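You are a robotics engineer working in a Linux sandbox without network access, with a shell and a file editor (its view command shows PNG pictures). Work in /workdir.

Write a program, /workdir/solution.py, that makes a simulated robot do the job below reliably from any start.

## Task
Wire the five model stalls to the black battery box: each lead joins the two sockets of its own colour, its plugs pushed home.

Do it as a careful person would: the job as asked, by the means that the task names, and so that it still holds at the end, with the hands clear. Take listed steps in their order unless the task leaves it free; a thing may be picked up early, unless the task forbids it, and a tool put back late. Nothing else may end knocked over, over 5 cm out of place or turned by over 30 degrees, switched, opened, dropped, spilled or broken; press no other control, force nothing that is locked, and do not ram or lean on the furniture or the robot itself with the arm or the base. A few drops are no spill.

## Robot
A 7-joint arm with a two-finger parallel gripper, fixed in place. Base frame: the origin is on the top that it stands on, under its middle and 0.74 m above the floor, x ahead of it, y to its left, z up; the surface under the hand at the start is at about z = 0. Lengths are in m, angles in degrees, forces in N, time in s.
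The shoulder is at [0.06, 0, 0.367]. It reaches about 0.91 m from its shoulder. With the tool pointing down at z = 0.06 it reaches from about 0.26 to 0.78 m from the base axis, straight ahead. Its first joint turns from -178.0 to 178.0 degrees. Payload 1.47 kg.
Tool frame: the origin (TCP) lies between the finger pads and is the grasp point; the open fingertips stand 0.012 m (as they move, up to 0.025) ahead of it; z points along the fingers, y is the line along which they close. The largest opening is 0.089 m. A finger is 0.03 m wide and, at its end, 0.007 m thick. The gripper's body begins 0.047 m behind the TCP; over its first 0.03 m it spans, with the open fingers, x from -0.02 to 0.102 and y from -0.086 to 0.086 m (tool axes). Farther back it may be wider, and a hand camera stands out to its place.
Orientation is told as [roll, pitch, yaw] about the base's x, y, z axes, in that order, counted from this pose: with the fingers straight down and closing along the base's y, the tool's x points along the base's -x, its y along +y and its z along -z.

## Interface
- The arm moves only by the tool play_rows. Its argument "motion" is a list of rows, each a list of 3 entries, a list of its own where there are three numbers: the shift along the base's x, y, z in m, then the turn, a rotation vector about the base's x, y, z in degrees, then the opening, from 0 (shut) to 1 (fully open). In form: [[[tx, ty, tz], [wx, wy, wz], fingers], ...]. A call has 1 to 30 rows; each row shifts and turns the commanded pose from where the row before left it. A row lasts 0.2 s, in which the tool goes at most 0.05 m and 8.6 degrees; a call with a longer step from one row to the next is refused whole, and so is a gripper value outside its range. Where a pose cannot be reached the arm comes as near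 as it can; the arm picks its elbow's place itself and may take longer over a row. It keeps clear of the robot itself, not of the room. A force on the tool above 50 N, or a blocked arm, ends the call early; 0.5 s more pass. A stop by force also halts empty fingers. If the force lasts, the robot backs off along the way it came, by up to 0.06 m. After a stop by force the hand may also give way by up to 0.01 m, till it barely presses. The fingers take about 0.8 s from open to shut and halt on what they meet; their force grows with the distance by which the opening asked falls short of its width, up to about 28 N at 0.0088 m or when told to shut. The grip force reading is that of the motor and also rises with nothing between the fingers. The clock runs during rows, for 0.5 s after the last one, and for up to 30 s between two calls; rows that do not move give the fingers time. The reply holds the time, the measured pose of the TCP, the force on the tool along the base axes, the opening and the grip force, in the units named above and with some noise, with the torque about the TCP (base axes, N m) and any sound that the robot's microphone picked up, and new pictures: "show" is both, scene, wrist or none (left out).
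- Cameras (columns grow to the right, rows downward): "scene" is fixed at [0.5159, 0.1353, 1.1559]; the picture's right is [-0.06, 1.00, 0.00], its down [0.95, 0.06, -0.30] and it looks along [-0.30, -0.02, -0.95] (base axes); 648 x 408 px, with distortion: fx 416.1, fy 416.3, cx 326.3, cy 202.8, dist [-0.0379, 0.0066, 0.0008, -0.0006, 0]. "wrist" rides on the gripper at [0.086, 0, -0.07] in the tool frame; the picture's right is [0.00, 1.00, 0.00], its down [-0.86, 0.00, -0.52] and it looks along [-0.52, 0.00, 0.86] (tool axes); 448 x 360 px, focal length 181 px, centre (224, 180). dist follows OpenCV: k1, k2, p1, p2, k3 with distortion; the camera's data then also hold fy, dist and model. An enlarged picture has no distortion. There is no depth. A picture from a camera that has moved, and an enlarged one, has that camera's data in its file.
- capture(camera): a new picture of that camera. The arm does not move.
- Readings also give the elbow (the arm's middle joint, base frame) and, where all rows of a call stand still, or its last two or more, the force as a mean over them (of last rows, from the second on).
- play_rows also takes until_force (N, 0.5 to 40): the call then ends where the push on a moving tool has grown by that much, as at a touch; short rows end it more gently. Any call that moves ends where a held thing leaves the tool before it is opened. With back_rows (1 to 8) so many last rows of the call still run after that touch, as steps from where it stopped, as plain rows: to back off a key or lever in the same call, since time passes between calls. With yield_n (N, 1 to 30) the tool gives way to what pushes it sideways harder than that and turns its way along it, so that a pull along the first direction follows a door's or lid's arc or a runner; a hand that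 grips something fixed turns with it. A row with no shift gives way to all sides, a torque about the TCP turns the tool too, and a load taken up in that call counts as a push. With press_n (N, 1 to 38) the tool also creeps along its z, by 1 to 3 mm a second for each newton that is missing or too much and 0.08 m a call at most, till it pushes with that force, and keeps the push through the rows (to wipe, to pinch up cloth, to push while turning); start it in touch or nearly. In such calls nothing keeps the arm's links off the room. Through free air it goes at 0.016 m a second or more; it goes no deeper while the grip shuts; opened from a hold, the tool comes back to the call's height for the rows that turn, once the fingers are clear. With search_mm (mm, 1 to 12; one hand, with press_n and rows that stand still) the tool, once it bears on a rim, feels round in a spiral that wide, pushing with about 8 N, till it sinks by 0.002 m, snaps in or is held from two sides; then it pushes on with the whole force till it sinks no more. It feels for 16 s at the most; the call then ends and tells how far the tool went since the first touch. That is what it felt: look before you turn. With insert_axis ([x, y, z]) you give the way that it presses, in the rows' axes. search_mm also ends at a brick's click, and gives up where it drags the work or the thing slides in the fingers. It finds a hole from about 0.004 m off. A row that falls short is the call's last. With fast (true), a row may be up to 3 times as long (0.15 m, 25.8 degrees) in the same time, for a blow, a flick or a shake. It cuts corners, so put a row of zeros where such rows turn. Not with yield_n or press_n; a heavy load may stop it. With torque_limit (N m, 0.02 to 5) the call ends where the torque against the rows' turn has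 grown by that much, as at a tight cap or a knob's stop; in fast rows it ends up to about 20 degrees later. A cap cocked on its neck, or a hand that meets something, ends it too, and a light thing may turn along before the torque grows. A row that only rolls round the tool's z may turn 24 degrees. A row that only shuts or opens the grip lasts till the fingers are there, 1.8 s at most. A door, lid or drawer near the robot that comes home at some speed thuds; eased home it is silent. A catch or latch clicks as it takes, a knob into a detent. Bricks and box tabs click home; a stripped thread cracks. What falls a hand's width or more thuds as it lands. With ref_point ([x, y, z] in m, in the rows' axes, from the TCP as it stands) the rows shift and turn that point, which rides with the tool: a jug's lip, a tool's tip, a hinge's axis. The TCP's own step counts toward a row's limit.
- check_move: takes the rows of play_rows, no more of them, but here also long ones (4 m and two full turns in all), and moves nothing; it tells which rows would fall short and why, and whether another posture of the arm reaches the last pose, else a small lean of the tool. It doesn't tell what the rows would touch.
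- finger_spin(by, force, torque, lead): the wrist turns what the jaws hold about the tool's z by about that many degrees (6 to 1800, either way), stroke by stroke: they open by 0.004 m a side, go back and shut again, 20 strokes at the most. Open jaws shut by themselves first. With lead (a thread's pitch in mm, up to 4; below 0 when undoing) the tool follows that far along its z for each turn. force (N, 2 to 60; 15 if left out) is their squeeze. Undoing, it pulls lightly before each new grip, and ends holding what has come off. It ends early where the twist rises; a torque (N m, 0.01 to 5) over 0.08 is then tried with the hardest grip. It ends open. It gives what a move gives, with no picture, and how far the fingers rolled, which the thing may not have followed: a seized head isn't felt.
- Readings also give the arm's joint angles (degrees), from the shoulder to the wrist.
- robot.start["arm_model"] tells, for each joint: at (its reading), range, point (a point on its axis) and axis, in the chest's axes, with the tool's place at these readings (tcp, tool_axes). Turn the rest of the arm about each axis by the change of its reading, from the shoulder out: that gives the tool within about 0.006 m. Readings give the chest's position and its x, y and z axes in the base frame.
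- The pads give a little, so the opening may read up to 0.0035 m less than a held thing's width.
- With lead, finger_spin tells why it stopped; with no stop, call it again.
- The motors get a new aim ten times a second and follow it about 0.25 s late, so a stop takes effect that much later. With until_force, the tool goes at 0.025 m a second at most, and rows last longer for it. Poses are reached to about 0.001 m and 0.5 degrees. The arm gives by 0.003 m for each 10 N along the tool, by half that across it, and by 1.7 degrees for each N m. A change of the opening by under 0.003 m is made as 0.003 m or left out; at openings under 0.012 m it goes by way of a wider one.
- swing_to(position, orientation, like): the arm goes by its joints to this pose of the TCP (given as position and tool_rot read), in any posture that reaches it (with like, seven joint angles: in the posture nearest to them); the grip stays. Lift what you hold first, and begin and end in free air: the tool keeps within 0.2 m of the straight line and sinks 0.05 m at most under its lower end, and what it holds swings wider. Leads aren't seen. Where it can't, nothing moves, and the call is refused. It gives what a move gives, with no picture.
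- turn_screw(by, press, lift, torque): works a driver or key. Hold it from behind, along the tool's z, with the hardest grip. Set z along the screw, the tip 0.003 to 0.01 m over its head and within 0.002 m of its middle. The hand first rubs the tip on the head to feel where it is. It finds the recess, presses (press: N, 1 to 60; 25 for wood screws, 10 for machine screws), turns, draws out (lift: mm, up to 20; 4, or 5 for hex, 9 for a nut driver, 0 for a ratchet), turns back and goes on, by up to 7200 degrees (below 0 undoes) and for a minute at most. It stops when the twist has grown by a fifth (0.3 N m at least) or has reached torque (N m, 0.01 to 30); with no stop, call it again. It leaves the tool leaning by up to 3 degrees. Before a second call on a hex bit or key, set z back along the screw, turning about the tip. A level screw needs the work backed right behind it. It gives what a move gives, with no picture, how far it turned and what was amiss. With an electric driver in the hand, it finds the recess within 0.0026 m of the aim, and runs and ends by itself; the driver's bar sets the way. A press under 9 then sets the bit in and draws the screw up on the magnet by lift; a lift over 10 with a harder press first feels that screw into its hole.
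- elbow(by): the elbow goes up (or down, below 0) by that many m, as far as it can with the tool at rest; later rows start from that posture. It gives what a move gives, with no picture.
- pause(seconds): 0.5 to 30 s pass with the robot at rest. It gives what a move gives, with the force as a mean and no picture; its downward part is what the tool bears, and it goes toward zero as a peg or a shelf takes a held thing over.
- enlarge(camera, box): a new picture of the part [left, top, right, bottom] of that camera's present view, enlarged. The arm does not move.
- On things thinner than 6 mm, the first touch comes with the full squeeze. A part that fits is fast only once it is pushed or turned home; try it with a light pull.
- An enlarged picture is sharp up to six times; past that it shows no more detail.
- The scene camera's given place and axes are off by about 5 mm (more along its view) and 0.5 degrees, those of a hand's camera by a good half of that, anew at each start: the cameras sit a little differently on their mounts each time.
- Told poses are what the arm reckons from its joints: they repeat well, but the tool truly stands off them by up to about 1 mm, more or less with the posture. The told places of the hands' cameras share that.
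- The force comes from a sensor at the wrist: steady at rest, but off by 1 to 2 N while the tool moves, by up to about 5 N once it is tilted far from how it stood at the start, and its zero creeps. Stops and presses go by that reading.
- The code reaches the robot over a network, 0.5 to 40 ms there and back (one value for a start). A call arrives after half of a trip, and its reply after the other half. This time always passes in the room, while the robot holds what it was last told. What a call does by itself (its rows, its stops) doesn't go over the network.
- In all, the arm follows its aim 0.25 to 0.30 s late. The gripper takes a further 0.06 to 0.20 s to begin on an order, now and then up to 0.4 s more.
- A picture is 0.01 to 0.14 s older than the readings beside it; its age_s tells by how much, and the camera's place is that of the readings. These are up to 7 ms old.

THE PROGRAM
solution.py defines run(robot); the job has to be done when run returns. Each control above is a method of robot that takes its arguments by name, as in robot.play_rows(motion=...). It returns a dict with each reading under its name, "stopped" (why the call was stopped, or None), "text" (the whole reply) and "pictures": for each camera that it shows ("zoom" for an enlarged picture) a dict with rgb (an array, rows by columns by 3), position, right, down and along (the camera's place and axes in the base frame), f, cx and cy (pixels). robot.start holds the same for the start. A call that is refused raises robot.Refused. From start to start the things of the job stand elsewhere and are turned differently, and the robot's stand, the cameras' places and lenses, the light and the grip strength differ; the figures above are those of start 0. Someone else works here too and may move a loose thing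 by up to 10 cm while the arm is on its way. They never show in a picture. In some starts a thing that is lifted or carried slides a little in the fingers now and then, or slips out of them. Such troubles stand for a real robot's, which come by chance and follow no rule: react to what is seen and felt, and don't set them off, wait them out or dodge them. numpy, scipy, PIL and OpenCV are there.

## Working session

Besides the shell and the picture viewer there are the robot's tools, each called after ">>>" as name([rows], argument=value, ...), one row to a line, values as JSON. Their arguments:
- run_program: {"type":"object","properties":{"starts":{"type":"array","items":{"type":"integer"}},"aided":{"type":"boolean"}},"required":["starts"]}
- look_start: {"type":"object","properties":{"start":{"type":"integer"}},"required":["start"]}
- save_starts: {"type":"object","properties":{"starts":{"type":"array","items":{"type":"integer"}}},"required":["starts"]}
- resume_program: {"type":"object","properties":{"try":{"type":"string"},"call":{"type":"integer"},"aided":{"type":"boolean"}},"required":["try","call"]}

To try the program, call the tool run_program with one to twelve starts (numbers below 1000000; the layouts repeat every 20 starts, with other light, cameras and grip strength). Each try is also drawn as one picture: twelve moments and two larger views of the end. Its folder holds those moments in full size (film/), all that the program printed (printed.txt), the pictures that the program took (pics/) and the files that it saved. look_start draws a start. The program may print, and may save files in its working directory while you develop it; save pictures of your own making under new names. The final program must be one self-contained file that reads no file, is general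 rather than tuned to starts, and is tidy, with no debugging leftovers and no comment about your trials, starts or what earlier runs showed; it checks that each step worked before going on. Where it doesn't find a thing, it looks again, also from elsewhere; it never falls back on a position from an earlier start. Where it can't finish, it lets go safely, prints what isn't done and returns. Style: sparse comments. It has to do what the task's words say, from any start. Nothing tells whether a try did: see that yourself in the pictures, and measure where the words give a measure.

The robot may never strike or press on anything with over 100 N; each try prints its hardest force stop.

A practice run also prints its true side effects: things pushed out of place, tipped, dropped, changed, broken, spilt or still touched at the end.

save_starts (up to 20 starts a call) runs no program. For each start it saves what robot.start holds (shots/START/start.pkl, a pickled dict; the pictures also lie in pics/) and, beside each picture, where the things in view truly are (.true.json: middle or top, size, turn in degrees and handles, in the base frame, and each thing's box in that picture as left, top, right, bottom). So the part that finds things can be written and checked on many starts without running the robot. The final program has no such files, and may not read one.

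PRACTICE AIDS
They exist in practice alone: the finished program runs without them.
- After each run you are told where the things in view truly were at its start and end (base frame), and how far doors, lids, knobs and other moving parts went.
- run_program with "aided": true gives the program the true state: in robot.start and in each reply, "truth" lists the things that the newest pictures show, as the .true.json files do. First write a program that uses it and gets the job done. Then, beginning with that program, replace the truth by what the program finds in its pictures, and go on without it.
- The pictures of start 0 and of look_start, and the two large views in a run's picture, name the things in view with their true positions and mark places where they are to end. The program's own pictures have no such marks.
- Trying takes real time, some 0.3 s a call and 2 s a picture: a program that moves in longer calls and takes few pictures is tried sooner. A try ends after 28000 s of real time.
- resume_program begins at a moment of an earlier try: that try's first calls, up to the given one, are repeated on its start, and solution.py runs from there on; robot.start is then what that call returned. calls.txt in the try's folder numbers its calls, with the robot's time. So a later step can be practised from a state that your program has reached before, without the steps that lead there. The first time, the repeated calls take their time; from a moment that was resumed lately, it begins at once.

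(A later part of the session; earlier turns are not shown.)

```bash
cd /workdir; cat src/kin.py src/arm.py
```

```text
from collections import namedtuple

import numpy as np
import cv2
from scipy.optimize import least_squares, linear_sum_assignment
from scipy.spatial import cKDTree
from scipy.spatial.transform import Rotation

UP = np.array([0.0, 0.0, 1.0])
TOOL_DOWN = np.diag([-1.0, 1.0, -1.0])
POLE = np.array([-0.10, 0.168])


def unit(v):
    return v / np.linalg.norm(v, axis=-1, keepdims=True)


def heading(deg):
    a = np.radians(deg)
    return np.stack([np.cos(a), np.sin(a), np.zeros_like(a)], -1)


def bearing(v):
    return np.degrees(np.arctan2(v[..., 1], v[..., 0]))


def wrap(deg):
    return (deg + 180.0) % 360.0 - 180.0


def tool_axes(side, lean):
    """Hand with its camera toward the bearing `side`, the fingers swung that way by `lean`."""
    angles = np.stack(np.broadcast_arrays(lean, side - 180.0), -1)
    turns = Rotation.from_euler("yz", angles.reshape(-1, 2), degrees=True).as_matrix() @ TOOL_DOWN
    return turns.reshape(angles.shape[:-1] + (3, 3))


def side_and_lean(turn):
    side = bearing(np.cross(UP, turn[:, 1]))
    return side, np.degrees(np.arctan2(turn[:, 2] @ heading(side), -turn[2, 2]))


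class Kinematics:
    def __init__(self, start):
        model = start["arm_model"]
        chest = np.array(start["chest position"])
        self.zero = np.radians(model["at"])
        self.low, self.high = np.radians(model["range"]).T
        self.points = np.array(model["point"]) + chest
        self.axes = unit(np.array(model["axis"]))
        self.tcp = np.array(model["tcp"]) + chest
        self.tool = np.array(model["tool_axes"]).T
        self.skew = np.array([np.cross(np.eye(3), a) for a in self.axes])

    def forward(self, q):
        n = len(q)
        rot, shift = np.tile(np.eye(3), (n, 1, 1)), np.zeros((n, 3))
        points, axes = np.empty((n, 7, 3)), np.empty((n, 7, 3))
        for j in range(7):
            points[:, j] = rot @ self.points[j] + shift
            axes[:, j] = rot @ self.axes[j]
            a = (q[:, j] - self.zero[j])[:, None, None]
            k = self.skew[j]
            rot = rot @ (np.eye(3) + np.sin(a) * k + (1 - np.cos(a)) * (k @ k))
            shift = points[:, j] - rot @ self.points[j]
        return rot @ self.tcp + shift, rot @ self.tool, points, axes

    def follow(self, q, places, turns, rounds, settle=0.0):
        """Joints near q that reach the poses, and by how much they miss."""
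        for k in range(rounds + 1):
            tcp, rot, points, axes = self.forward(q)
            twist = Rotation.from_matrix(turns @ rot.transpose(0, 2, 1)).as_rotvec()
            error = np.hstack([places - tcp, 0.2 * twist])
            if k == rounds:
                return q, np.linalg.norm(error, axis=1)
            jac = np.concatenate([np.cross(axes, tcp[:, None] - points), 0.2 * axes], 2)
            room = np.minimum(q - self.low, self.high - q)
            drift = 0.5 * np.sign(self.low + self.high - 2 * q) * np.clip(0.15 - room, 0, None)
            drift[:, 2] -= settle * q[:, 2] * (k < rounds - 3)
            weighted = np.clip(room / 0.1, 0.05, 1.0)[:, :, None] * jac
            gram = jac.transpose(0, 2, 1) @ weighted + 2e-5 * np.eye(6)
            rest = error - np.einsum("nji,nj->ni", jac, drift)
            step = (weighted @ np.linalg.solve(gram, rest[:, :, None]))[:, :, 0] + drift
            step /= np.maximum(1.0, np.abs(step).max(1, keepdims=True) / 0.3)
            q = np.clip(q + step, self.low + 0.01, self.high - 0.01)

    def postures(self, places, turns):
        """Elbow-up postures for each pose, with the last joint wound three ways, and their costs."""
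        wrist = places - 0.25 * turns[:, :, 2]
        out = bearing(wrist - self.points[0])
        last = wrap(out - bearing(np.cross(UP, turns[:, :, 1])))
        seeds = np.tile([0.0, 20.0, 0.0, 130.0, 0.0, 60.0, 0.0], (3, len(places), 1))
        seeds[:, :, 0] = out
        seeds[:, :, 6] = np.clip([last, last - 360.0, last + 360.0], -160, 160)
        q, miss = self.follow(np.radians(seeds.reshape(-1, 7)), np.tile(places, (3, 1)),
                              np.tile(turns, (3, 1, 1)), 30, settle=0.15)
        return q.reshape(3, -1, 7), np.where(miss < 0.001, self.strain(q), np.inf).reshape(3, -1)

    def track(self, q, places, turns):
        """Follows several ways at once (steps by ways); gives the last joints and the worst cost of each."""
        q, cost = np.tile(q, (places.shape[1], 1)), 0.0
        for place, turn in zip(places, turns):
            q, miss = self.follow(q, place, turn, 6, settle=0.1)
            cost = np.maximum(cost, np.where(miss < 0.002, self.strain(q), np.inf))
        return q, cost

    def strain(self, q):
        """How awkward a posture is: elbow out or near the pole, joints folded, stretched or near their ends."""
        deg, joints = np.degrees(q), self.forward(q)[2]
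        across = unit(np.cross(joints[:, 4] - joints[:, 0], UP))
        elbow_out = np.einsum("ni,ni->n", joints[:, 3] - joints[:, 0], across)
        to_pole = np.linalg.norm(joints[:, 2:, :2] - POLE, axis=2).min(1)
        excess = [np.abs(elbow_out) / 0.18, np.abs(deg[:, 4]) / 120, (deg[:, 3] - 150) / 12, (22 - deg[:, 5]) / 15,
                  (np.abs(deg[:, 6]) - 160) / 15, (0.15 - to_pole) / 0.02]
        self.parts = np.clip(excess, 0, None) ** 2  # DEV
        return np.sum(np.clip(excess, 0, None) ** 2, 0)


class Stuck(Exception):
    """A step did not go as it should."""


class Arm:
    """Keeps the commanded pose and turns poses into rows."""

    def __init__(self, robot):
        self.robot = robot
        self.kin = Kinematics(robot.start)
        self.grip, self.heard = 1.0, ""
        self.note(robot.start)
        self.rebase()

    def note(self, reply):
        self.state = reply
        self.q = np.radians(reply["joint angles"])
        self.tcp = np.array(reply["position"])
        self.axes = Rotation.from_euler("xyz", reply["tool_rot"], degrees=True).as_matrix() @ TOOL_DOWN
        self.opening = reply["opening"]
        self.heard += str(reply.get("heard") or "")
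        return reply

    def rebase(self):
        self.place, self.turn = self.tcp.copy(), self.axes.copy()

    def rows(self, poses, step, swing):
        rows = []
        place, turn = self.place, self.turn
        for next_place, next_turn in poses:
            shift = next_place - place
            twist = Rotation.from_matrix(next_turn @ turn.T).as_rotvec(degrees=True)
            n = int(max(1, np.ceil(np.linalg.norm(shift) / step), np.ceil(np.linalg.norm(twist) / swing)))
            rows += [[(shift / n).tolist(), (twist / n).tolist(), self.grip]] * n
            place, turn = next_place, next_turn
        return rows

    def in_reach(self, poses):
        try:
            return not self.robot.check_move(motion=self.rows(poses, 1.0, 90.0)).get("would fall short")
        except self.robot.Refused:
            return False

    def play(self, poses, step=0.035, **options):
        """Runs through the poses; true if the last one was reached without a stop."""
        rows = self.rows(poses, step, 7.0)
        for k in range(0, len(rows), 30):
            if self.note(self.robot.play_rows(motion=rows[k:k + 30], **options))["stopped"]:
                self.rebase()
                return False
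        self.place, self.turn = np.array(poses[-1][0]), poses[-1][1]
        off = Rotation.from_matrix(self.turn @ self.axes.T).magnitude()
        if np.linalg.norm(self.place - self.tcp) > 0.008 or off > 0.05:
            self.rebase()
            return False
        return True

    def line(self, place, turn=None, **options):
        return self.play([(np.asarray(place, float), self.turn if turn is None else turn)], **options)

    def still(self, rows=1, **options):
        return self.note(self.robot.play_rows(motion=[[[0, 0, 0], [0, 0, 0], self.grip]] * rows, **options))

    def set_width(self, width):
        """The opening for the rows to come."""
        self.grip = float(np.clip(width / 0.0887, 0.0, 1.0))

    def fingers(self, width):
        self.set_width(width)
        return self.still()["opening"]

    def swing(self, place, turn, q):
        angles = Rotation.from_matrix(turn @ TOOL_DOWN).as_euler("xyz", degrees=True)
        try:
            self.note(self.robot.swing_to(position=place.tolist(), orientation=angles.tolist(),
                                          like=np.degrees(q).tolist()))
        except self.robot.Refused:
            return False
        self.rebase()
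        if self.state["stopped"] or np.linalg.norm(self.tcp - place) > 0.004:
            return False
        self.place, self.turn = place.copy(), turn
        return True
```

```bash
cd /workdir; cat src/see.py src/plug.py src/world.py
```

```text
COLOURS = ("white", "red", "yellow", "green", "blue")
LENS = np.array([0.086, 0.0, -0.07])


def ramp(x, zero, one):
    return np.clip((x - zero) / (one - zero), 0.0, 1.0)


def corners(x, y, z):
    return np.array([[a, b, c] for a in x for b in y for c in z])


def disc(radius, size=None):
    n = int(np.ceil(size or radius))
    r = np.hypot(*np.mgrid[-n:n + 1, -n:n + 1])
    return np.float32(np.clip(radius + 0.5 - r, 0, 1))


def ring_mean(image, inner, outer):
    kernel = disc(outer) - (disc(inner, outer) if inner else 0)
    return cv2.filter2D(image, -1, kernel / kernel.sum(), borderType=cv2.BORDER_CONSTANT)


def tints_of(rgb, scale):
    """How much each pixel looks like each lead colour, from 0 to 1; `scale` is in pixels per metre."""
    rgb = cv2.GaussianBlur(np.float32(rgb) / 255, (0, 0), 0.6)
    red, green, blue = cv2.split(rgb)
    hue, sat, val = cv2.split(cv2.cvtColor(rgb, cv2.COLOR_RGB2HSV))
    hue = (hue + 60) % 360 - 60
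    lit = ramp(val * sat, 0.06, 0.12)
    # Overexposed wood turns yellow and then white, but unlike a plug's highlight it does so over a wide area.
    clipped = ramp(green, 0.94, 0.98)
    glare = ramp(cv2.blur(clipped, (int(0.07 * scale) + 1,) * 2), 0.18, 0.28)
    pale = ramp(red, 0.96, 0.99) * ramp(blue - 0.6 * green, 0, 0.06)
    yellow = lit * ramp(hue + 30 * (sat - 0.4), 43, 49) * ramp(hue, 85, 72) * ramp(sat, 0.2, 0.3)
    return {
        "white": ramp(sat, 0.27, 0.15) * ramp(val, 0.45, 0.58) * (1 - glare * clipped * ramp(blue, 0.97, 0.92)),
        "red": lit * ramp(hue - 20 * (sat - 0.6), 11, 6) * ramp(hue, -30, -20) * ramp(sat, 0.33, 0.45),
        "yellow": np.maximum(yellow * (1 - pale), clipped * pale * (1 - glare) * ramp(blue, 0.94, 0.9)),
        "green": lit * ramp(hue, 72, 90) * ramp(hue, 152, 142) * ramp(sat, 0.15, 0.25),
        "blue": lit * ramp(hue, 195, 207) * ramp(hue, 255, 242) * ramp(sat, 0.22, 0.36),
    }


def finger_boxes(opening):
    """Boxes (x, y, z ranges in the tool frame) that hold the finger on the +y side."""
    half = opening / 2
    tip = 0.025 - 0.013 * (opening / 0.089) ** 2
    return [((-0.0155, 0.0155), (half, half + 0.0075), (tip - 0.046, tip)),
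            ((-0.009, 0.009), (half, half + 0.0145), (tip - 0.046, tip - 0.008)),
            ((-0.013, 0.013), (half, half + 0.026), (tip - 0.06, tip - 0.038)),
            ((-0.012, 0.012), (half, 0.062 + 0.27 * opening), (tip - 0.09, tip - 0.06))]


class View:
    """A picture of the hand camera, with the camera's place corrected by `mount`."""

    def __init__(self, picture, tcp, tool, opening, mount):
        self.rgb = picture["rgb"]
        self.tcp, self.tool, self.opening = tcp, tool, opening
        self.told_origin = np.array(picture["position"], float)
        self.told_axes = np.column_stack([picture[k] for k in ("right", "down", "along")])
        self.f = picture["f"]
        self.centre = np.array([picture["cx"], picture["cy"]]) - 0.5
        self.set_mount(mount)
        self.clear = self.clear_of_hand()
        self.tints = {c: t * self.clear for c, t in tints_of(self.rgb, self.f / max(self.origin[2], 0.14)).items()}

    def set_mount(self, mount):
        self.origin = self.told_origin + self.told_axes @ mount[:3]
        self.axes = self.told_axes @ Rotation.from_rotvec(mount[3:]).as_matrix()

    def depth(self, points):
        return (points - self.origin) @ self.axes[:, 2]

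    def project(self, points):
        d = (points - self.origin) @ self.axes
        return self.centre + self.f * d[..., :2] / np.maximum(d[..., 2:], 0.004)

    def ray(self, pixel):
        d = (np.asarray(pixel, float) - self.centre) / self.f
        return unit(d @ self.axes[:, :2].T + self.axes[:, 2])

    def on_level(self, pixel, z):
        ray = self.ray(pixel)
        return self.origin + ray * (z - self.origin[2]) / ray[..., 2:]

    def sample(self, image, points):
        pixel = np.float32(self.project(points))
        shape = pixel.shape[:-1]
        pixel = pixel.reshape(1, -1, 2) if len(shape) != 2 else pixel
        return cv2.remap(image, pixel[..., 0], pixel[..., 1], cv2.INTER_LINEAR).reshape(shape + image.shape[2:])

    def clear_of_hand(self):
        clear = np.ones(self.rgb.shape[:2], np.float32)
        boxes = [corners(*b) * [1, s, 1] for b in finger_boxes(self.opening) for s in (-1, 1)]
        for box in boxes + [corners((-0.03, 0.028), (-0.058, 0.058), (-0.075, -0.044))]:
            pixel = np.clip(self.project(self.tcp + box @ self.tool.T), -5000, 5000)
            cv2.fillConvexPoly(clear, cv2.convexHull(np.int32(pixel)), 0.0)
        return clear


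def grid(low, high, cell, z):
    x, y = np.meshgrid(np.arange(low[0], high[0], cell), np.arange(low[1], high[1], cell), indexing="ij")
    return np.dstack([x, y, np.full_like(x, z)])


def plan_view(views, layer, points):
    """Mean of a layer of the views at the points, over the views that show each point."""
    total = sum(v.sample((layer(v).T * v.clear.T).T, points) for v in views)
    seen = sum(v.sample(v.clear, points) for v in views)
    return (total.T / np.maximum(seen, 0.5).T).T


# The model in its own frame: x from the battery box to the stalls, y along the rows.
SLOTS = np.arange(-2, 3)
BOX_HOLES = np.array([[-0.070, 0.052 * k, 0.042] for k in SLOTS])
STALL_HOLES = np.array([[0.010, 0.064 * k, 0.028] for k in SLOTS])
HOLES = np.vstack([BOX_HOLES, STALL_HOLES])
ROOFS = np.array([[0.073, 0.064 * k, 0.075] for k in SLOTS])


def placed(points, pose):
    c, s = np.cos(pose[2]), np.sin(pose[2])
    return points @ np.array([[c, s, 0], [-s, c, 0], [0, 0, 1]]) + [pose[0], pose[1], 0.0]


def unplaced(points, pose):
    return placed(points - [pose[0], pose[1], 0.0], (0.0, 0.0, -pose[2]))


def find_model(views):
    """Rough pose of the model, from its rows of coloured rings, blocks and roofs, and how well it fits."""
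    low, high, cell = np.array([-0.05, -0.6]), np.array([0.7, 0.7]), 0.003
    parts = []
    for spots, inner, outer, rim in ((BOX_HOLES, 0.006, 0.012, 0.024), (STALL_HOLES, 0, 0.014, 0.03),
                                     (ROOFS, 0, 0.025, 0.05)):
        points = grid(low, high, cell, spots[0, 2])
        answers = []
        for colour in COLOURS:
            tint = plan_view(views, lambda v: v.tints[colour], points)
            answers.append(ring_mean(tint, inner / cell, outer / cell)
                           - ring_mean(tint, 1.35 * outer / cell, rim / cell))
        parts.append((spots, np.pad(np.clip(np.max(answers, 0), 0, 0.7), 60)))
    rows, cols = points.shape[:2]
    best = (0.0, None)
    for yaw in np.radians(np.arange(-90, 90, 1.5)):
        score = np.zeros((rows, cols), np.float32)
        for spots, answer in parts:
            for i, j in np.int32(np.round(placed(spots, (0, 0, yaw))[:, :2] / cell)) + 60:
                score += answer[i:i + rows, j:j + cols]
        i, j = np.unravel_index(score.argmax(), score.shape)
        if score[i, j] / 15 > best[0]:
            best = (score[i, j] / 15, np.array([*(low + cell * np.array([i, j])), yaw]))
    return best[1], best[0]


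def find_hole(view, place, on_box, reach):
    """The socket's centre, on the level of `place` and within `reach` of it, or None."""
    cell = 0.0004
    span = (0.017 if on_box else 0.009) / cell
    n = int(np.ceil(span)) + int(reach / cell)
    points = grid((-n, -n), (n + 1, n + 1), 1, 0) * cell + place
    rgb = view.sample(np.float32(view.rgb), points)
    if on_box:
        feature = rgb.max(2)
        pattern = disc(0.012 / cell, span) - disc(0.0063 / cell, span)
    else:
        middle = rgb[n - 25:n + 26, n - 25:n + 26].reshape(-1, 3)
        feature = np.minimum(np.linalg.norm(rgb - np.median(middle, 0), axis=2), 70).astype(np.float32)
        pattern = disc(0.0037 / cell, span)
    match = cv2.matchTemplate(feature, pattern, cv2.TM_CCOEFF_NORMED)
    i, j = np.unravel_index(match.argmax(), match.shape)
    if match[i, j] < 0.6 or not (0 < i < len(match) - 1 and 0 < j < len(match) - 1):
        return None
    fine = [(a - c) / (2 * (a - 2 * b + c) - 1e-9) for a, b, c in (match[i - 1:i + 2, j], match[i, j - 1:j + 2])]
    found = place + cell * np.array([i + fine[0] - len(match) // 2, j + fine[1] - len(match) // 2, 0])
    around = found + span * cell * heading(np.arange(0, 360, 45))
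    return found if view.sample(view.clear, around).min() > 0.5 else None


def sight_holes(views, pose, reach, skip=()):
    sights = []
    for view in views:
        for k, place in enumerate(placed(HOLES, pose)):
            found = None if k in skip else find_hole(view, place, k < 5, reach)
            if found is not None:
                sights.append((view, k, view.project(found)))
    return sights


def misses(sights, holes):
    return np.array([(v.project(holes[k]) - pixel) * v.depth(holes[k]) / v.f for v, k, pixel in sights])


# A plug in its own frame: the origin in the middle of its body, x toward the pin.
Plug = namedtuple("Plug", "centre axis match")
TIP = 0.023
BODY = np.vstack([corners((-a, a), (-b, b), (-c, c)) for a, b, c in
                  ((0.013, 0.0048, 0.0048), (0.0118, 0.006, 0.0048), (0.0118, 0.0048, 0.006))])
RELIEF = np.array([[x, r * np.cos(a), r * np.sin(a)] for x, r in ((-0.012, 0.0036), (-0.029, 0.002))
                   for a in np.radians(np.arange(0, 360, 45))])


def plug_frame(axis):
    across = unit(np.cross(UP, axis) + [1e-9, 0, 0])
    return np.array([axis, across, np.cross(axis, across)])


def outside(pixels, shape):
    """How far each pixel lies outside the convex hull of the shape's pixels."""
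    hull = cv2.convexHull(np.float32(shape), returnPoints=False)[:, 0]
    first, second = shape[hull], shape[np.roll(hull, -1)]
    normals = unit((second - first)[:, ::-1] * [1, -1])
    return (pixels @ normals.T - (normals * first).sum(1)).max(1)


class Patch:
    """Samples of one colour in a view, round the place where a plug is sought."""

    def __init__(self, view, tint, usable, place, span=0.036, n=56):
        self.view = view
        self.scale = view.f / view.depth(place)
        steps = np.linspace(-span, span, n) * self.scale
        pixels = np.float32(np.dstack(np.meshgrid(steps, steps)) + view.project(place))
        smooth = cv2.GaussianBlur(tint, (0, 0), max(0.3, 0.35 * (steps[1] - steps[0])))
        keep = cv2.remap(usable, pixels[..., 0], pixels[..., 1], cv2.INTER_LINEAR) > 0.9
        self.tint = cv2.remap(smooth, pixels[..., 0], pixels[..., 1], cv2.INTER_LINEAR)[keep]
        self.pixels = pixels[keep].astype(float)

    def gap(self, centre, frame):
        return np.minimum(*[outside(self.pixels, self.view.project(centre + part @ frame))
                            for part in (BODY, RELIEF)]) / self.scale

    def misfit(self, centre, frame, blur):
        return ramp(self.gap(centre, frame), blur, -blur) - self.tint

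    def match(self, centre, frame):
        """The colour's share inside the outline, less its share just round it."""
        gap = self.gap(centre, frame)
        inner, rim = self.tint[gap < -0.0006], self.tint[(gap > 0.0012) & (gap < 0.007)]
        return inner.mean() - rim.mean() if len(inner) > 50 and len(rim) > 80 else 0.0


def fit_plug(patches, centre, axis, slack=(0.02, 0.02, 0.02, 1.0, 0.3), blurs=(0.003, 0.0012)):
    """The pose near the given one whose outline fits the patches: centre, axis and match."""
    slack, frame = np.array(slack), plug_frame(axis)

    def pose(x):
        return centre + x[:3], plug_frame(unit(axis + x[3:] @ frame[1:]))

    def residual(x, blur):
        return np.concatenate([p.misfit(*pose(x), blur) for p in patches] + [2 * x / slack])

    x = np.zeros(5)
    for blur in blurs:
        x = least_squares(residual, x, args=(blur,), x_scale=[1, 1, 1, 60, 60], max_nfev=14, ftol=1e-4).x
    centre, frame = pose(x)
    return Plug(centre, frame[0], float(np.mean([p.match(centre, frame) for p in patches])))


def plug_spots(views, tints, around, reach):
    """Places where all the views show a lump of the colour as thick as a plug."""
    cell, levels = 0.002, np.arange(0.006, 0.1, 0.005)
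    answers = []
    for z in levels:
        points = grid(around[:2] - reach, around[:2] + reach, cell, z)
        tint = np.min([v.sample(t, points) for v, t in zip(views, tints)], 0)
        answers.append(ring_mean(tint, 0, 2.2) + 0.5 * ring_mean(tint, 2.2, 5.5)
                       - 1.5 * ring_mean(tint, 8.5, 11.5) - z)
    best = np.max(answers, 0)
    peaks = np.argwhere((best == cv2.dilate(best, np.ones((11, 11)))) & (best > 0.7))
    peaks = sorted(peaks, key=lambda p: -best[p[0], p[1]])[:6]
    return [np.array([*points[i, j, :2], levels[np.argmax([a[i, j] for a in answers])]]) for i, j in peaks]


def find_plugs(views, colour, usable, around, reach):
    """The loose plugs of a colour; `usable` masks out what else has that colour in each view."""
    tints = [v.tints[colour] * u for v, u in zip(views, usable)]
    plugs = []
    for spot in plug_spots(views, tints, around, reach):
        patches = [Patch(v, t, u, spot) for v, t, u in zip(views, tints, usable)]
        axes = heading(np.arange(0.0, 360.0, 20.0))
        axis = min(axes, key=lambda a: sum(np.sum(p.misfit(spot, plug_frame(a), 0.003) ** 2) for p in patches))
        first = fit_plug(patches, spot, axis)
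        plug = max(first, fit_plug(patches, first.centre, -first.axis), key=lambda p: p.match)
        if plug.match > 0.55:
            plugs.append(plug)
    kept = []
    for plug in sorted(plugs, key=lambda p: p.centre[2] - p.match):
        if all(np.linalg.norm(v.project(plug.centre) - v.project(p.centre)) * v.depth(p.centre) / v.f > 0.009
               for p in kept for v in views):
            kept.append(plug)
    return kept


BOARD = 0.014
STAND = [((-0.2, 0.133), (-0.14, 0.215), 0.10), ((-0.15, -0.05), (0.118, 0.218), 2.0),
         ((-0.01, 0.13), (-0.07, 0.07), 2.0)]
BASE = ((-0.105, 0.105), (-0.165, 0.165), 0.016)
PARTS = ([((-0.095, -0.045), (-0.135, 0.135), 0.042)]
         + [((x - 0.016, x + 0.016), (y - 0.016, y + 0.016), z) for x, y, z in STALL_HOLES]
         + [((x, 0.10), (-0.157, 0.157), 0.0712 + 0.215 * (x - 0.044)) for x in np.arange(0.044, 0.1, 0.01)])


def skin(box, step):
    """Points on the faces of a box."""
    ticks = [np.linspace(a, b, int(np.ceil((b - a) / step)) + 1) for a, b in box]
    points = corners(*ticks)
    return points[(np.isclose(points, points[0]) | np.isclose(points, points[-1])).any(1)]


def hand_points(opening):
    """Points on the hand and the wrist, in the tool frame."""
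    fingers = np.vstack([skin(box, 0.0055) for box in finger_boxes(opening)])
    lens_axes = np.array([[-0.86, 0, -0.52], [0, 1, 0], [-0.52, 0, 0.86]])
    camera = LENS + skin(((-0.0125, 0.0145), (-0.0125, 0.0125), (-0.031, -0.003)), 0.007) @ lens_axes
    stalk = np.linspace([0.09, 0, -0.095], [0.037, 0, -0.125], 8)
    rim = heading(np.arange(0.0, 360.0, 12.0))
    wrist = [r * rim + [0, 0, z] for r, z in ((0.048, -0.145), (0.05, -0.17), (0.052, -0.2), (0.08, -0.225),
                                               (0.09, -0.26), (0.08, -0.3))]
    return np.vstack([fingers, fingers * [1, -1, 1], camera, stalk, *wrist,
                      skin(((-0.023, 0.023), (-0.052, 0.052), (-0.077, -0.047)), 0.008),
                      skin(((-0.038, 0.038), (-0.052, 0.052), (-0.145, -0.077)), 0.011),
                      skin(((-0.056, -0.033), (-0.025, 0.025), (-0.125, -0.084)), 0.01)])


class Terrain:
    """Heights of what stands on the table: `hard` must not be touched, `soft` is better avoided."""

    LOW, HIGH, CELL, TALL = np.array([-0.3, -0.9]), np.array([0.9, 0.9]), 0.002, 0.3

    def __init__(self, views, model_pose):
        step = 0.006
        points = grid(self.LOW, self.HIGH, step, BOARD)
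        hue, sat, _ = cv2.split(cv2.cvtColor(plan_view(views, lambda v: np.float32(v.rgb) / 255, points),
                                             cv2.COLOR_RGB2HSV))
        near = np.linalg.norm(points[..., :2] - model_pose[:2], axis=2) < 0.6
        table_hue = np.percentile(hue[near & (sat > 0.3) & (hue > 5) & (hue < 45)], 30)
        local = np.abs(unplaced(points, model_pose))
        on_model = (local[..., 0] < BASE[0][1]) & (local[..., 1] < BASE[1][1])
        beside = near & ~on_model & (local[..., 0] < 0.24)
        self.boards = self.rectangles(beside & (hue > table_hue + 5.5) & (hue < 62) & (sat > 0.2), step)
        clutter = np.full(hue.shape, self.TALL, np.float32)
        bare = [self.wood(v, table_hue) for v in views]
        for z in np.arange(0.2, -0.001, -0.01):
            points[..., 2] = z
            clutter[np.max([v.sample(b, points) for v, b in zip(views, bare)], 0) > 0.7] = z
        clutter[(local[..., 0] < 0.15) & (local[..., 1] < 0.21)] = 0
        clutter[(points[..., 0] < 0.16) & (np.abs(points[..., 1] - 0.0375) < 0.21)] = 0
        on_board = np.zeros(hue.shape, np.uint8)
        for board in self.boards:
            cv2.fillConvexPoly(on_board, np.int32(np.round((board - self.LOW) / step)[:, ::-1]), 1)
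        clutter[on_board > 0] = 0
        clutter = cv2.morphologyEx(clutter, cv2.MORPH_OPEN, np.ones((4, 4)))
        beyond = (clutter > 0) & (points[..., 0] > 0.5)
        clutter[int(np.percentile(beyond.argmax(0)[np.abs(points[0, :, 1]) < 0.4], 70)):] = 2.0
        shape = np.int32(np.round((self.HIGH - self.LOW) / self.CELL))
        self.clutter = cv2.resize(cv2.dilate(clutter, np.ones((3, 3))), tuple(shape[::-1]))
        self.build(model_pose, [], [])

    def wood(self, view, table_hue):
        """Where a view shows the bare table or a bare board."""
        hue, sat, val = cv2.split(cv2.cvtColor(np.float32(view.rgb) / 255, cv2.COLOR_RGB2HSV))
        most = np.full(hue.shape, table_hue + 6, np.float32)
        for board in self.boards:
            outline = np.c_[board + 0.015 * unit(board - board.mean(0)), np.full(4, BOARD)]
            cv2.fillConvexPoly(most, np.int32(np.clip(view.project(outline), -5000, 5000)), 70.0)
        return view.clear * ((hue > table_hue - 9) & (hue < most) & (sat > 0.25) & (val > 0.15))

    def rectangles(self, mask, step):
        mask = cv2.morphologyEx(np.uint8(mask), cv2.MORPH_OPEN, np.ones((2, 2)))
        mask = cv2.morphologyEx(mask, cv2.MORPH_CLOSE, np.ones((7, 7)))
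        mask = cv2.morphologyEx(mask, cv2.MORPH_OPEN, np.ones((9, 9)))
        found = []
        for contour in cv2.findContours(mask, cv2.RETR_EXTERNAL, cv2.CHAIN_APPROX_NONE)[0]:
            middle, size, angle = cv2.minAreaRect(contour)
            if 0.1 < min(size) * step and max(size) * step < 0.4:
                found.append(self.LOW + step * cv2.boxPoints((middle, np.add(size, 1), angle))[:, ::-1])
        return found

    def raise_to(self, heights, outline, z):
        mask = np.zeros(heights.shape, np.uint8)
        cv2.fillConvexPoly(mask, cv2.convexHull(np.int32(16 * (outline[:, 1::-1] - self.LOW[::-1]) / self.CELL)),
                           1, shift=4)
        np.maximum(heights, z, out=heights, where=mask > 0)

    def build(self, model_pose, seated, loose):
        """Draws the maps anew, with the sockets that hold a plug and the loose plugs."""
        self.ground = np.zeros_like(self.clutter)
        for board in self.boards:
            self.raise_to(self.ground, board, BOARD)
        self.raise_to(self.ground, placed(corners(*BASE[:2], [0]), model_pose), BASE[2])
        things = self.clutter.copy()
        for x, y, z in STAND:
            self.raise_to(things, corners(x, y, [0]), z)
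        for x, y, z in PARTS:
            self.raise_to(things, placed(corners(x, y, [0]), model_pose), z)
        for plug in loose:
            body = plug.centre + BODY @ plug_frame(plug.axis)
            self.raise_to(things, body, body[:, 2].max())
        cords = np.zeros_like(things)
        square = corners((-1, 1), (-1, 1), [0])
        for hole in placed(HOLES[list(seated)], model_pose):
            self.raise_to(things, hole + 0.0075 * square, hole[2] + 0.039)
            self.raise_to(cords, hole + 0.02 * square, hole[2] + 0.08)
        self.hard = np.maximum(self.ground, things)
        wide = cv2.dilate(things, np.uint8(disc(3.5) > 0.5))
        self.soft = np.maximum(cords, np.where(wide > 0, wide + 0.005, 0))

    def at(self, heights, points):
        index = np.int32((points[..., :2] - self.LOW) / self.CELL + 0.5)
        index = np.clip(index, 0, np.array(heights.shape) - 1)
        return heights[index[..., 0], index[..., 1]]

    def sink(self, cloud, place, turn):
        """How deep the hand would stand in the hard map, and how much of it in the soft one."""
        points = place + cloud @ turn.T
        return ((self.at(self.hard, points) - points[:, 2]).max(),
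                np.clip(self.at(self.soft, points) - points[:, 2], 0, 0.02).sum())
```

```bash
cd /workdir; sed -n 1,330p src/job.py
```

```text
HIGH = 0.25
CARRY = 0.19
CORD = 0.33
DEPTH = 0.01
OPEN_WIDTH = 0.026
WORK = 30.0
DIRECT = (30.0, 36.0, 42.0, 48.0, 54.0)
FROM_ABOVE = (75.0, 60.0, 90.0, 110.0, -90.0, -70.0, -110.0)

# How a plug sits in the hand: its middle in the tool frame, and its pin's angle from the tool's z toward x.
Hold = namedtuple("Hold", "centre angle")


def hold_at(angle, ahead=None):
    """The hold in which the fingers just clear the ground, their ends that far ahead of the plug's middle.

    Left to itself it is the deepest hold in which they also clear the socket's face.
    """
    sin, cos = np.sin(np.radians(angle)), np.cos(np.radians(angle))
    along, up = np.array([sin, 0, cos]), np.sign(sin) * np.array([cos, 0, -sin])
    if ahead is None:
        ahead = 0.0095 - 0.015 * abs(sin)
    return Hold(0.0245 * UP - ahead * along - (0.015 * abs(cos) - 0.0053) * up, angle)


def hand_pose(hold, centre, axis):
    """Where the hand is when it holds a plug that lies so: place, side and lean."""
    swing = np.degrees(np.arccos(-axis[..., 2]))
    side, lean = (bearing(axis), swing - hold.angle) if hold.angle > 0 else (bearing(-axis), -swing - hold.angle)
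    return centre - tool_axes(side, lean) @ hold.centre, side, lean


def over_socket(hold, hole, side, height):
    """The hand's place when the pin's tip is that high over the hole."""
    return hole + (TIP + height) * UP - tool_axes(side, -hold.angle) @ hold.centre


def lifted(place, z):
    place = np.array(place)
    place[..., 2] = np.maximum(place[..., 2], z)
    return place


def ways(start, ends, anchor, top=CARRY):
    """Up, across and down from one pose (place, side, lean) to each of several: places and turns, steps by ways.

    The ways bulge outward where the wrist would come near the robot's column, and stay within the cord's length.
    """
    share = np.r_[0, 0, np.linspace(0, 1, 11), 1, 1, 1][:, None]
    turns = tool_axes(start[1] + share * (ends[1] - start[1]), start[2] + share * (ends[2] - start[2]))
    places = lifted(start[0] + share[..., None] * (ends[0] - start[0]), top)
    wrist = places - 0.25 * turns[..., 2] - [0.06, 0, 0]
    bulge = np.sqrt(np.clip(0.28 ** 2 - wrist[..., 1] ** 2, 0, None)) - wrist[..., 0]
    places[2:-2, :, 0] += np.where(np.abs(wrist[..., 1]) < 0.28, np.clip(bulge, 0, 0.14), 0)[2:-2]
    places[-3] = (places[-4] + places[-2]) / 2
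    places[0], places[1], places[-1] = start[0] + 0.03 * UP, lifted(start[0], 0.7 * top), ends[0]
    if anchor is not None:
        out = places[1:-2, :, :2] - anchor[:2]
        limit = np.sqrt(CORD ** 2 - (places[1:-2, :, 2:] - anchor[2]) ** 2)
        places[1:-2, :, :2] -= out * np.clip(1 - limit / np.linalg.norm(out, axis=2, keepdims=True), 0, 1)
    return places, turns


class Job:
    def __init__(self, robot):
        self.robot = robot
        self.arm = Arm(robot)
        self.mount = np.zeros(6)
        self.wide = View(robot.start["pictures"]["wrist"], self.arm.tcp, self.arm.axes, self.arm.opening, self.mount)
        self.shut_hand, self.open_hand = hand_points(0.018), hand_points(OPEN_WIDTH)
        self.pose = self.terrain = None
        self.sockets, self.seated = {}, set()
        self.loose = {colour: [] for colour in COLOURS}
        self.cords, self.expected = {}, {}

    # Moving and looking

    def rise(self):
        arm = self.arm
        for _ in range(3):
            if arm.place[2] > HIGH - 0.005 or arm.line(lifted(arm.place, HIGH)):
                return
            arm.line(arm.place + 0.03 * (UP + unit(arm.place * [1, 1, 0])))
        raise Stuck("the hand cannot be raised")

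    def goto(self, place, turn, q):
        """Takes the empty hand up, across by the joints and down again."""
        arm = self.arm
        self.rise()
        top = lifted(place, HIGH)
        q = arm.kin.follow(q[None], top[None], turn[None], 12)[0][0]
        if not arm.swing(top, turn, q):
            middle = arm.kin.forward(0.5 * (arm.q + q)[None])
            arm.swing(lifted(middle[0][0], HIGH + 0.1), middle[1][0], 0.5 * (arm.q + q))
            if not arm.swing(top, turn, q):
                return False
        return top[2] == place[2] or arm.line(place)

    def put_camera(self, spot, sides, lean, offset=0.0):
        """Brings the hand camera `offset` from the spot, toward the easiest of these sides."""
        sides = np.array(sides, float)
        turns = tool_axes(sides, lean)
        places = spot + offset * heading(sides) - turns @ LENS
        q, cost = self.arm.kin.postures(places, turns)
        cost += 0.25 * np.abs(q - self.arm.q).max(2)
        cost += 20 * np.clip(0.26 - np.linalg.norm((places - 0.25 * turns[:, :, 2])[:, :2] - [0.06, 0], axis=1), 0, 1)
        if self.terrain:
            cost += [np.inf if self.terrain.sink(self.open_hand, p, t)[0] > -0.03 else 0 for p, t in zip(places, turns)]
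        for k in np.argsort(cost.min(0))[:4]:
            if np.isfinite(cost[:, k].min()) and self.goto(places[k], turns[k], q[cost[:, k].argmin(), k]):
                return
        raise Stuck("the camera cannot be brought there")

    def view(self, around=None, zoom=1.0):
        arm, wide = self.arm, self.wide
        if around is None:
            picture = self.robot.capture(camera="wrist")["pictures"]["wrist"]
        else:
            size = np.array(wide.rgb.shape[1::-1])
            box = np.round(size / zoom)
            middle = wide.project(wide.tcp + wide.tool @ arm.axes.T @ (around - arm.tcp))
            corner = np.clip(np.round(middle - box / 2), 0, size - box)
            picture = self.robot.enlarge(camera="wrist", box=[int(x) for x in (*corner, *(corner + box))])
            picture = picture["pictures"]["zoom"]
        return View(picture, arm.tcp, arm.axes, arm.opening, self.mount)

    def stereo(self, around, zoom, afresh=False):
        """Two enlarged views of a place, a hand's length apart: aslant, or `afresh` from above and another side."""
        arm = self.arm
        arm.set_width(0.0887)
        if afresh:
            sides = side_and_lean(arm.turn)[0] + np.array([-120, -90, -60, 60, 90, 120])
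            self.put_camera(np.array([*around[:2], 0.36]), sides, 16.0, 0.02)
        else:
            self.put_camera(np.array([*around[:2], 0.34]), np.arange(-165, 180, 30), 0.0, 0.12)
        middle, views = arm.place.copy(), []
        for way in (-1, 1):
            arm.line(middle + way * 0.08 * arm.turn[:, 1])
            views.append(self.view(np.array([*around[:2], 0.02]), zoom))
        return views

    # The model

    def holes(self):
        return placed(HOLES, self.pose)

    def redraw(self, but=None):
        self.terrain.build(self.pose, self.seated, [p for plugs in self.loose.values() for p in plugs if p is not but])

    def survey(self):
        views = []
        for spot, sides, lean in (((0.28, 0.14, 0.43), (120, 135), 31), ((0.4, 0.27, 0.46), (65, 80), 40),
                                  ((0.4, -0.27, 0.46), (-65, -80), 40), ((0.28, -0.1, 0.43), (-120, -135), 31)):
            self.put_camera(np.array(spot), sides, lean)
            views.append(self.view())
        self.pose, score = find_model(views)
        log('model', self.pose, score)  # DEV
        if score < 0.35:
            raise Stuck("the model is not to be seen")
        self.terrain = Terrain(views, self.pose)
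        return views

    def calibrate(self, views):
        """Finds the camera's true mount and the model's exact pose from the sockets."""
        middle = placed(np.array([-0.03, 0, 0.03]), self.pose)
        for side in (-75, 75):
            self.put_camera(middle + 0.11 * heading(side) + 0.29 * UP, (side - 15, side, side + 15), 0.0)
            views.append(self.view(middle, 1.8))
        sights = sight_holes(views, self.pose, 0.012)
        if len(sights) < 15:
            raise Stuck("too few sockets are seen")

        def residual(x):
            for view in views:
                view.set_mount(x[:6])
            weights = [[1 / max(0.0003, 0.3 * v.depth(middle) / v.f)] for v, _, _ in sights]
            return np.r_[(misses(sights, placed(HOLES, x[6:])) * weights).ravel(), x[:3] / 0.003, x[3:6] / 0.005]

        x = least_squares(residual, np.r_[self.mount, self.pose], loss="soft_l1", x_scale=0.001).x
        log('calibrate', len(sights), x, np.percentile(np.abs(residual(x)), [50, 90, 100]))  # DEV
        self.mount, self.pose = x[:6], x[6:]
        for view in views + [self.wide]:
            view.set_mount(self.mount)
        rings = self.holes()[:, None] + 0.0095 * heading(np.arange(0.0, 360.0, 20.0))
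        shares = np.array([plan_view(views, lambda v: v.tints[c], rings).mean(1) for c in COLOURS])
        box, stall = (linear_sum_assignment(-shares[:, k:k + 5])[1] + k for k in (0, 5))
        self.sockets = {c: (int(b), int(s)) for c, b, s in zip(COLOURS, box, stall)}
        log('sockets', self.sockets)  # DEV

    def track(self, views, reach=0.008):
        """Corrects the model's pose by the empty sockets in the views; gives the ones that were seen."""
        sights = sight_holes(views, self.pose, reach, self.seated)
        if sights:
            def residual(x):
                weights = [[1 / (0.003 * v.depth(self.holes()[k]))] for v, k, _ in sights]
                return np.r_[(misses(sights, placed(HOLES, x)) * weights).ravel(), (x - self.pose) / [0.004, 0.004, 0.02]]

            pose = least_squares(residual, self.pose, loss="cauchy", x_scale=[1, 1, 10]).x
            good = np.linalg.norm(misses(sights, placed(HOLES, pose)), axis=1) < 0.0015
            log('track', [k for _, k, _ in sights], good.sum(), (pose - self.pose) * 1000)  # DEV
            self.pose = pose
            sights = [s for s, ok in zip(sights, good) if ok]
        return sights

    # Loose plugs

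    def usable(self, view, colour):
        """The part of a view in which this colour can only belong to a loose lead."""
        mask = view.clear.copy()
        box, stall = self.sockets[colour]
        y = HOLES[stall, 1]
        parts = [HOLES[box] + 0.0135 * heading(np.arange(0.0, 360.0, 30.0)),
                 HOLES[stall] + corners((-0.018, 0.018), (-0.018, 0.018), (-0.012, 0.001)),
                 corners((0.043, 0.06), (y - 0.028, y + 0.028), (0.016, 0.04)),
                 corners((0.042,), (y - 0.031, y + 0.031), (0.064, 0.072)).tolist()
                 + corners((0.102,), (y - 0.031, y + 0.031), (0.075, 0.084)).tolist()]
        parts += [HOLES[k] + corners((-0.009, 0.009), (-0.009, 0.009), (0, 0.036)) for k in (box, stall)
                  if k in self.seated]
        if colour == "white":
            parts.append(corners((0.044, 0.06), (-0.155, 0.155), (0.016, 0.04)))
        for part in parts:
            pixels = np.clip(view.project(placed(np.array(part), self.pose)), -5000, 5000)
            cv2.fillConvexPoly(mask, cv2.convexHull(np.int32(np.round(pixels))), 0.0)
        return mask

    def plugs_in(self, views, colour, around):
        """Notes where the views show a lead's loose plugs and its cord."""
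        plugs = find_plugs(views, colour, [self.usable(v, colour) for v in views], around, 0.24)
        plugs = [p for p in plugs if self.terrain.at(self.terrain.clutter, p.centre) < 0.035]
        log('plugs', colour, [(p.centre.round(3), round(bearing(p.axis)), round(np.degrees(p.axis[2])), round(p.match, 2), plug_error(colour, p)) for p in plugs])  # DEV
        if plugs:
            self.loose[colour] = [self.settled(p) for p in plugs[:len(self.empty(colour))]]
            self.expected[colour] = middle = np.mean([p.centre for p in self.loose[colour]], 0)
            points = grid(middle[:2] - 0.22, middle[:2] + 0.22, 0.002, BOARD + 0.002)
            self.cords[colour] = points[np.min([v.sample(v.tints[colour], points) for v in views], 0) > 0.5]
        return bool(plugs)

    def settled(self, plug):
        """The plug laid flat on the ground, if it was seen about so."""
        ground = self.terrain.at(self.terrain.ground, plug.centre + np.outer([-0.013, 0, 0.013], plug.axis))
        if np.ptp(ground) == 0 and -0.007 < plug.centre[2] - ground[0] - 0.006 < 0.003 and abs(plug.axis[2]) < 0.2:
            return Plug(np.array([*plug.centre[:2], ground[0] + 0.006]), heading(bearing(plug.axis)), plug.match)
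        return plug

    def empty(self, colour):
        return [k for k in self.sockets[colour] if k not in self.seated]

    def anchor(self, colour):
        """Where the cord leaves the plug that is home already, if one is."""
        for k in self.sockets[colour]:
            if k in self.seated:
                return self.holes()[k] + 0.04 * UP
        return None

    def find(self, colour):
        """Looks for the loose plugs of a lead where they should be, then farther afield."""
        aims = [self.expected[colour]] * 2 if colour in self.expected else []
        aims += list(placed(np.array([[0, y, 0] for y in (0, 0.25, -0.25)] + [[0.17, y, 0] for y in (0.17, -0.17)]
                                     + [[0, 0.42, 0], [0, -0.42, 0]]), self.pose))
        for n, aim in enumerate(aims):
            try:
                views = self.stereo(aim, 2.0 if n == 0 else 1.6, afresh=n > 0)
            except Stuck:
                continue
            if self.plugs_in(views, colour, aim):
                return self.loose[colour]
        raise Stuck(f"no loose {colour} plug is to be seen")

    # Planning

    def grasps(self, plug, hold):
        """The clear and reachable ways to take a plug so: cost, pose and posture."""
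        place, side, lean = hand_pose(hold, plug.centre, plug.axis)
        turn = tool_axes(side, lean)
        hard, soft = self.terrain.sink(self.open_hand, place, turn)
        log('grasp', hold.angle, round(side), round(lean), round(hard, 4), round(soft, 3))  # DEV
        if hard > 0.003:
            return []
        place = place + max(hard, 0) * UP
        up = np.linspace(place, lifted(place, HIGH), 4)[:, None]
        q, cost = self.arm.kin.postures(place[None], turn[None])
        best_by_wind = {q[k, 0, 6] > 0: q[k, 0] for k in np.argsort(-cost[:, 0]) if np.isfinite(cost[k, 0])}
        found = []
        for posture in best_by_wind.values():
            strain = self.arm.kin.track(posture, up, np.tile(turn, (4, 1, 1, 1)))[1][0]
            if np.isfinite(strain):
                found.append((0.5 * strain + soft + 400 * max(hard, 0), (place, side, lean), posture))
        return sorted(found, key=lambda grasp: grasp[0])

    def clear_sides(self, hold, socket):
        """The sides from which the hand can push a plug home: sides, the hand's places and costs."""
        sides = np.arange(-180.0, 180.0, 5.0)
        ends = over_socket(hold, self.holes()[socket], sides, -DEPTH)
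        hard, soft = np.array([self.terrain.sink(self.shut_hand, p, t)
                               for p, t in zip(ends, tool_axes(sides, -hold.angle))]).T
        return sides[hard < -0.001], ends[hard < -0.001], soft[hard < -0.001]

    def carries(self, start, q, hold, socket, anchor):
        """The clear and reachable ways to bring a held plug over a socket, best first: cost and poses."""
        sides, ends, soft = self.clear_sides(hold, socket)
        if not len(sides):
            return []
        turned = (sides - start[1]) % 360
        turned, ends, soft = np.r_[turned, turned - 360], np.r_[ends, ends], np.r_[soft, soft]
        places, turns = ways(start, (ends, start[1] + turned, -hold.angle), anchor)
        strain = self.arm.kin.track(q, places, turns)[1]
        cost = 0.5 * strain + soft + (turned / 150) ** 2
        log('carries', socket, [(int(wrap(start[1] + turned[k])), int(turned[k]), round(cost[k], 1), round(soft[k], 1)) for k in np.argsort(cost)[:2]])  # DEV
        return [(cost[k], list(zip(places[:, k], turns[:, k]))) for k in np.argsort(cost) if np.isfinite(cost[k])]

    def free_spots(self, colour, other):
        """Places on bare ground, about as far from the lead's other end as leaves its cord at ease."""
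        terrain = self.terrain
        spots = grid(other[:2] - 0.3, other[:2] + 0.31, 0.025, 0).reshape(-1, 3)
        spots = spots[np.abs(np.linalg.norm((spots - other)[:, :2], axis=1) - 0.235) < 0.06]
        spots[:, 2] = terrain.at(terrain.ground, spots)
        floor = spots[:, None] + np.vstack([r * heading(np.arange(0.0, 360.0, 30.0)) for r in (0.014, 0.028)])
        spots = spots[(terrain.at(terrain.hard, floor) == np.float32(spots[:, 2:])).all(1)]
        for c, cord in self.cords.items():
            if c != colour and len(self.empty(c)) and len(cord):
                spots = spots[cKDTree(cord[:, :2]).query(spots[:, :2])[0] > 0.022]
        return spots + 0.006 * UP

    def shifts(self, colour, hold, work, socket, other):
        """Ways to lay the held plug down where it can be gripped in the hold `work`, best first."""
        terrain, kin, start = self.terrain, self.arm.kin, self.here()
        spots = self.free_spots(colour, other)
        bend = np.tile(np.arange(-75.0, 76.0, 15.0), len(spots))
```

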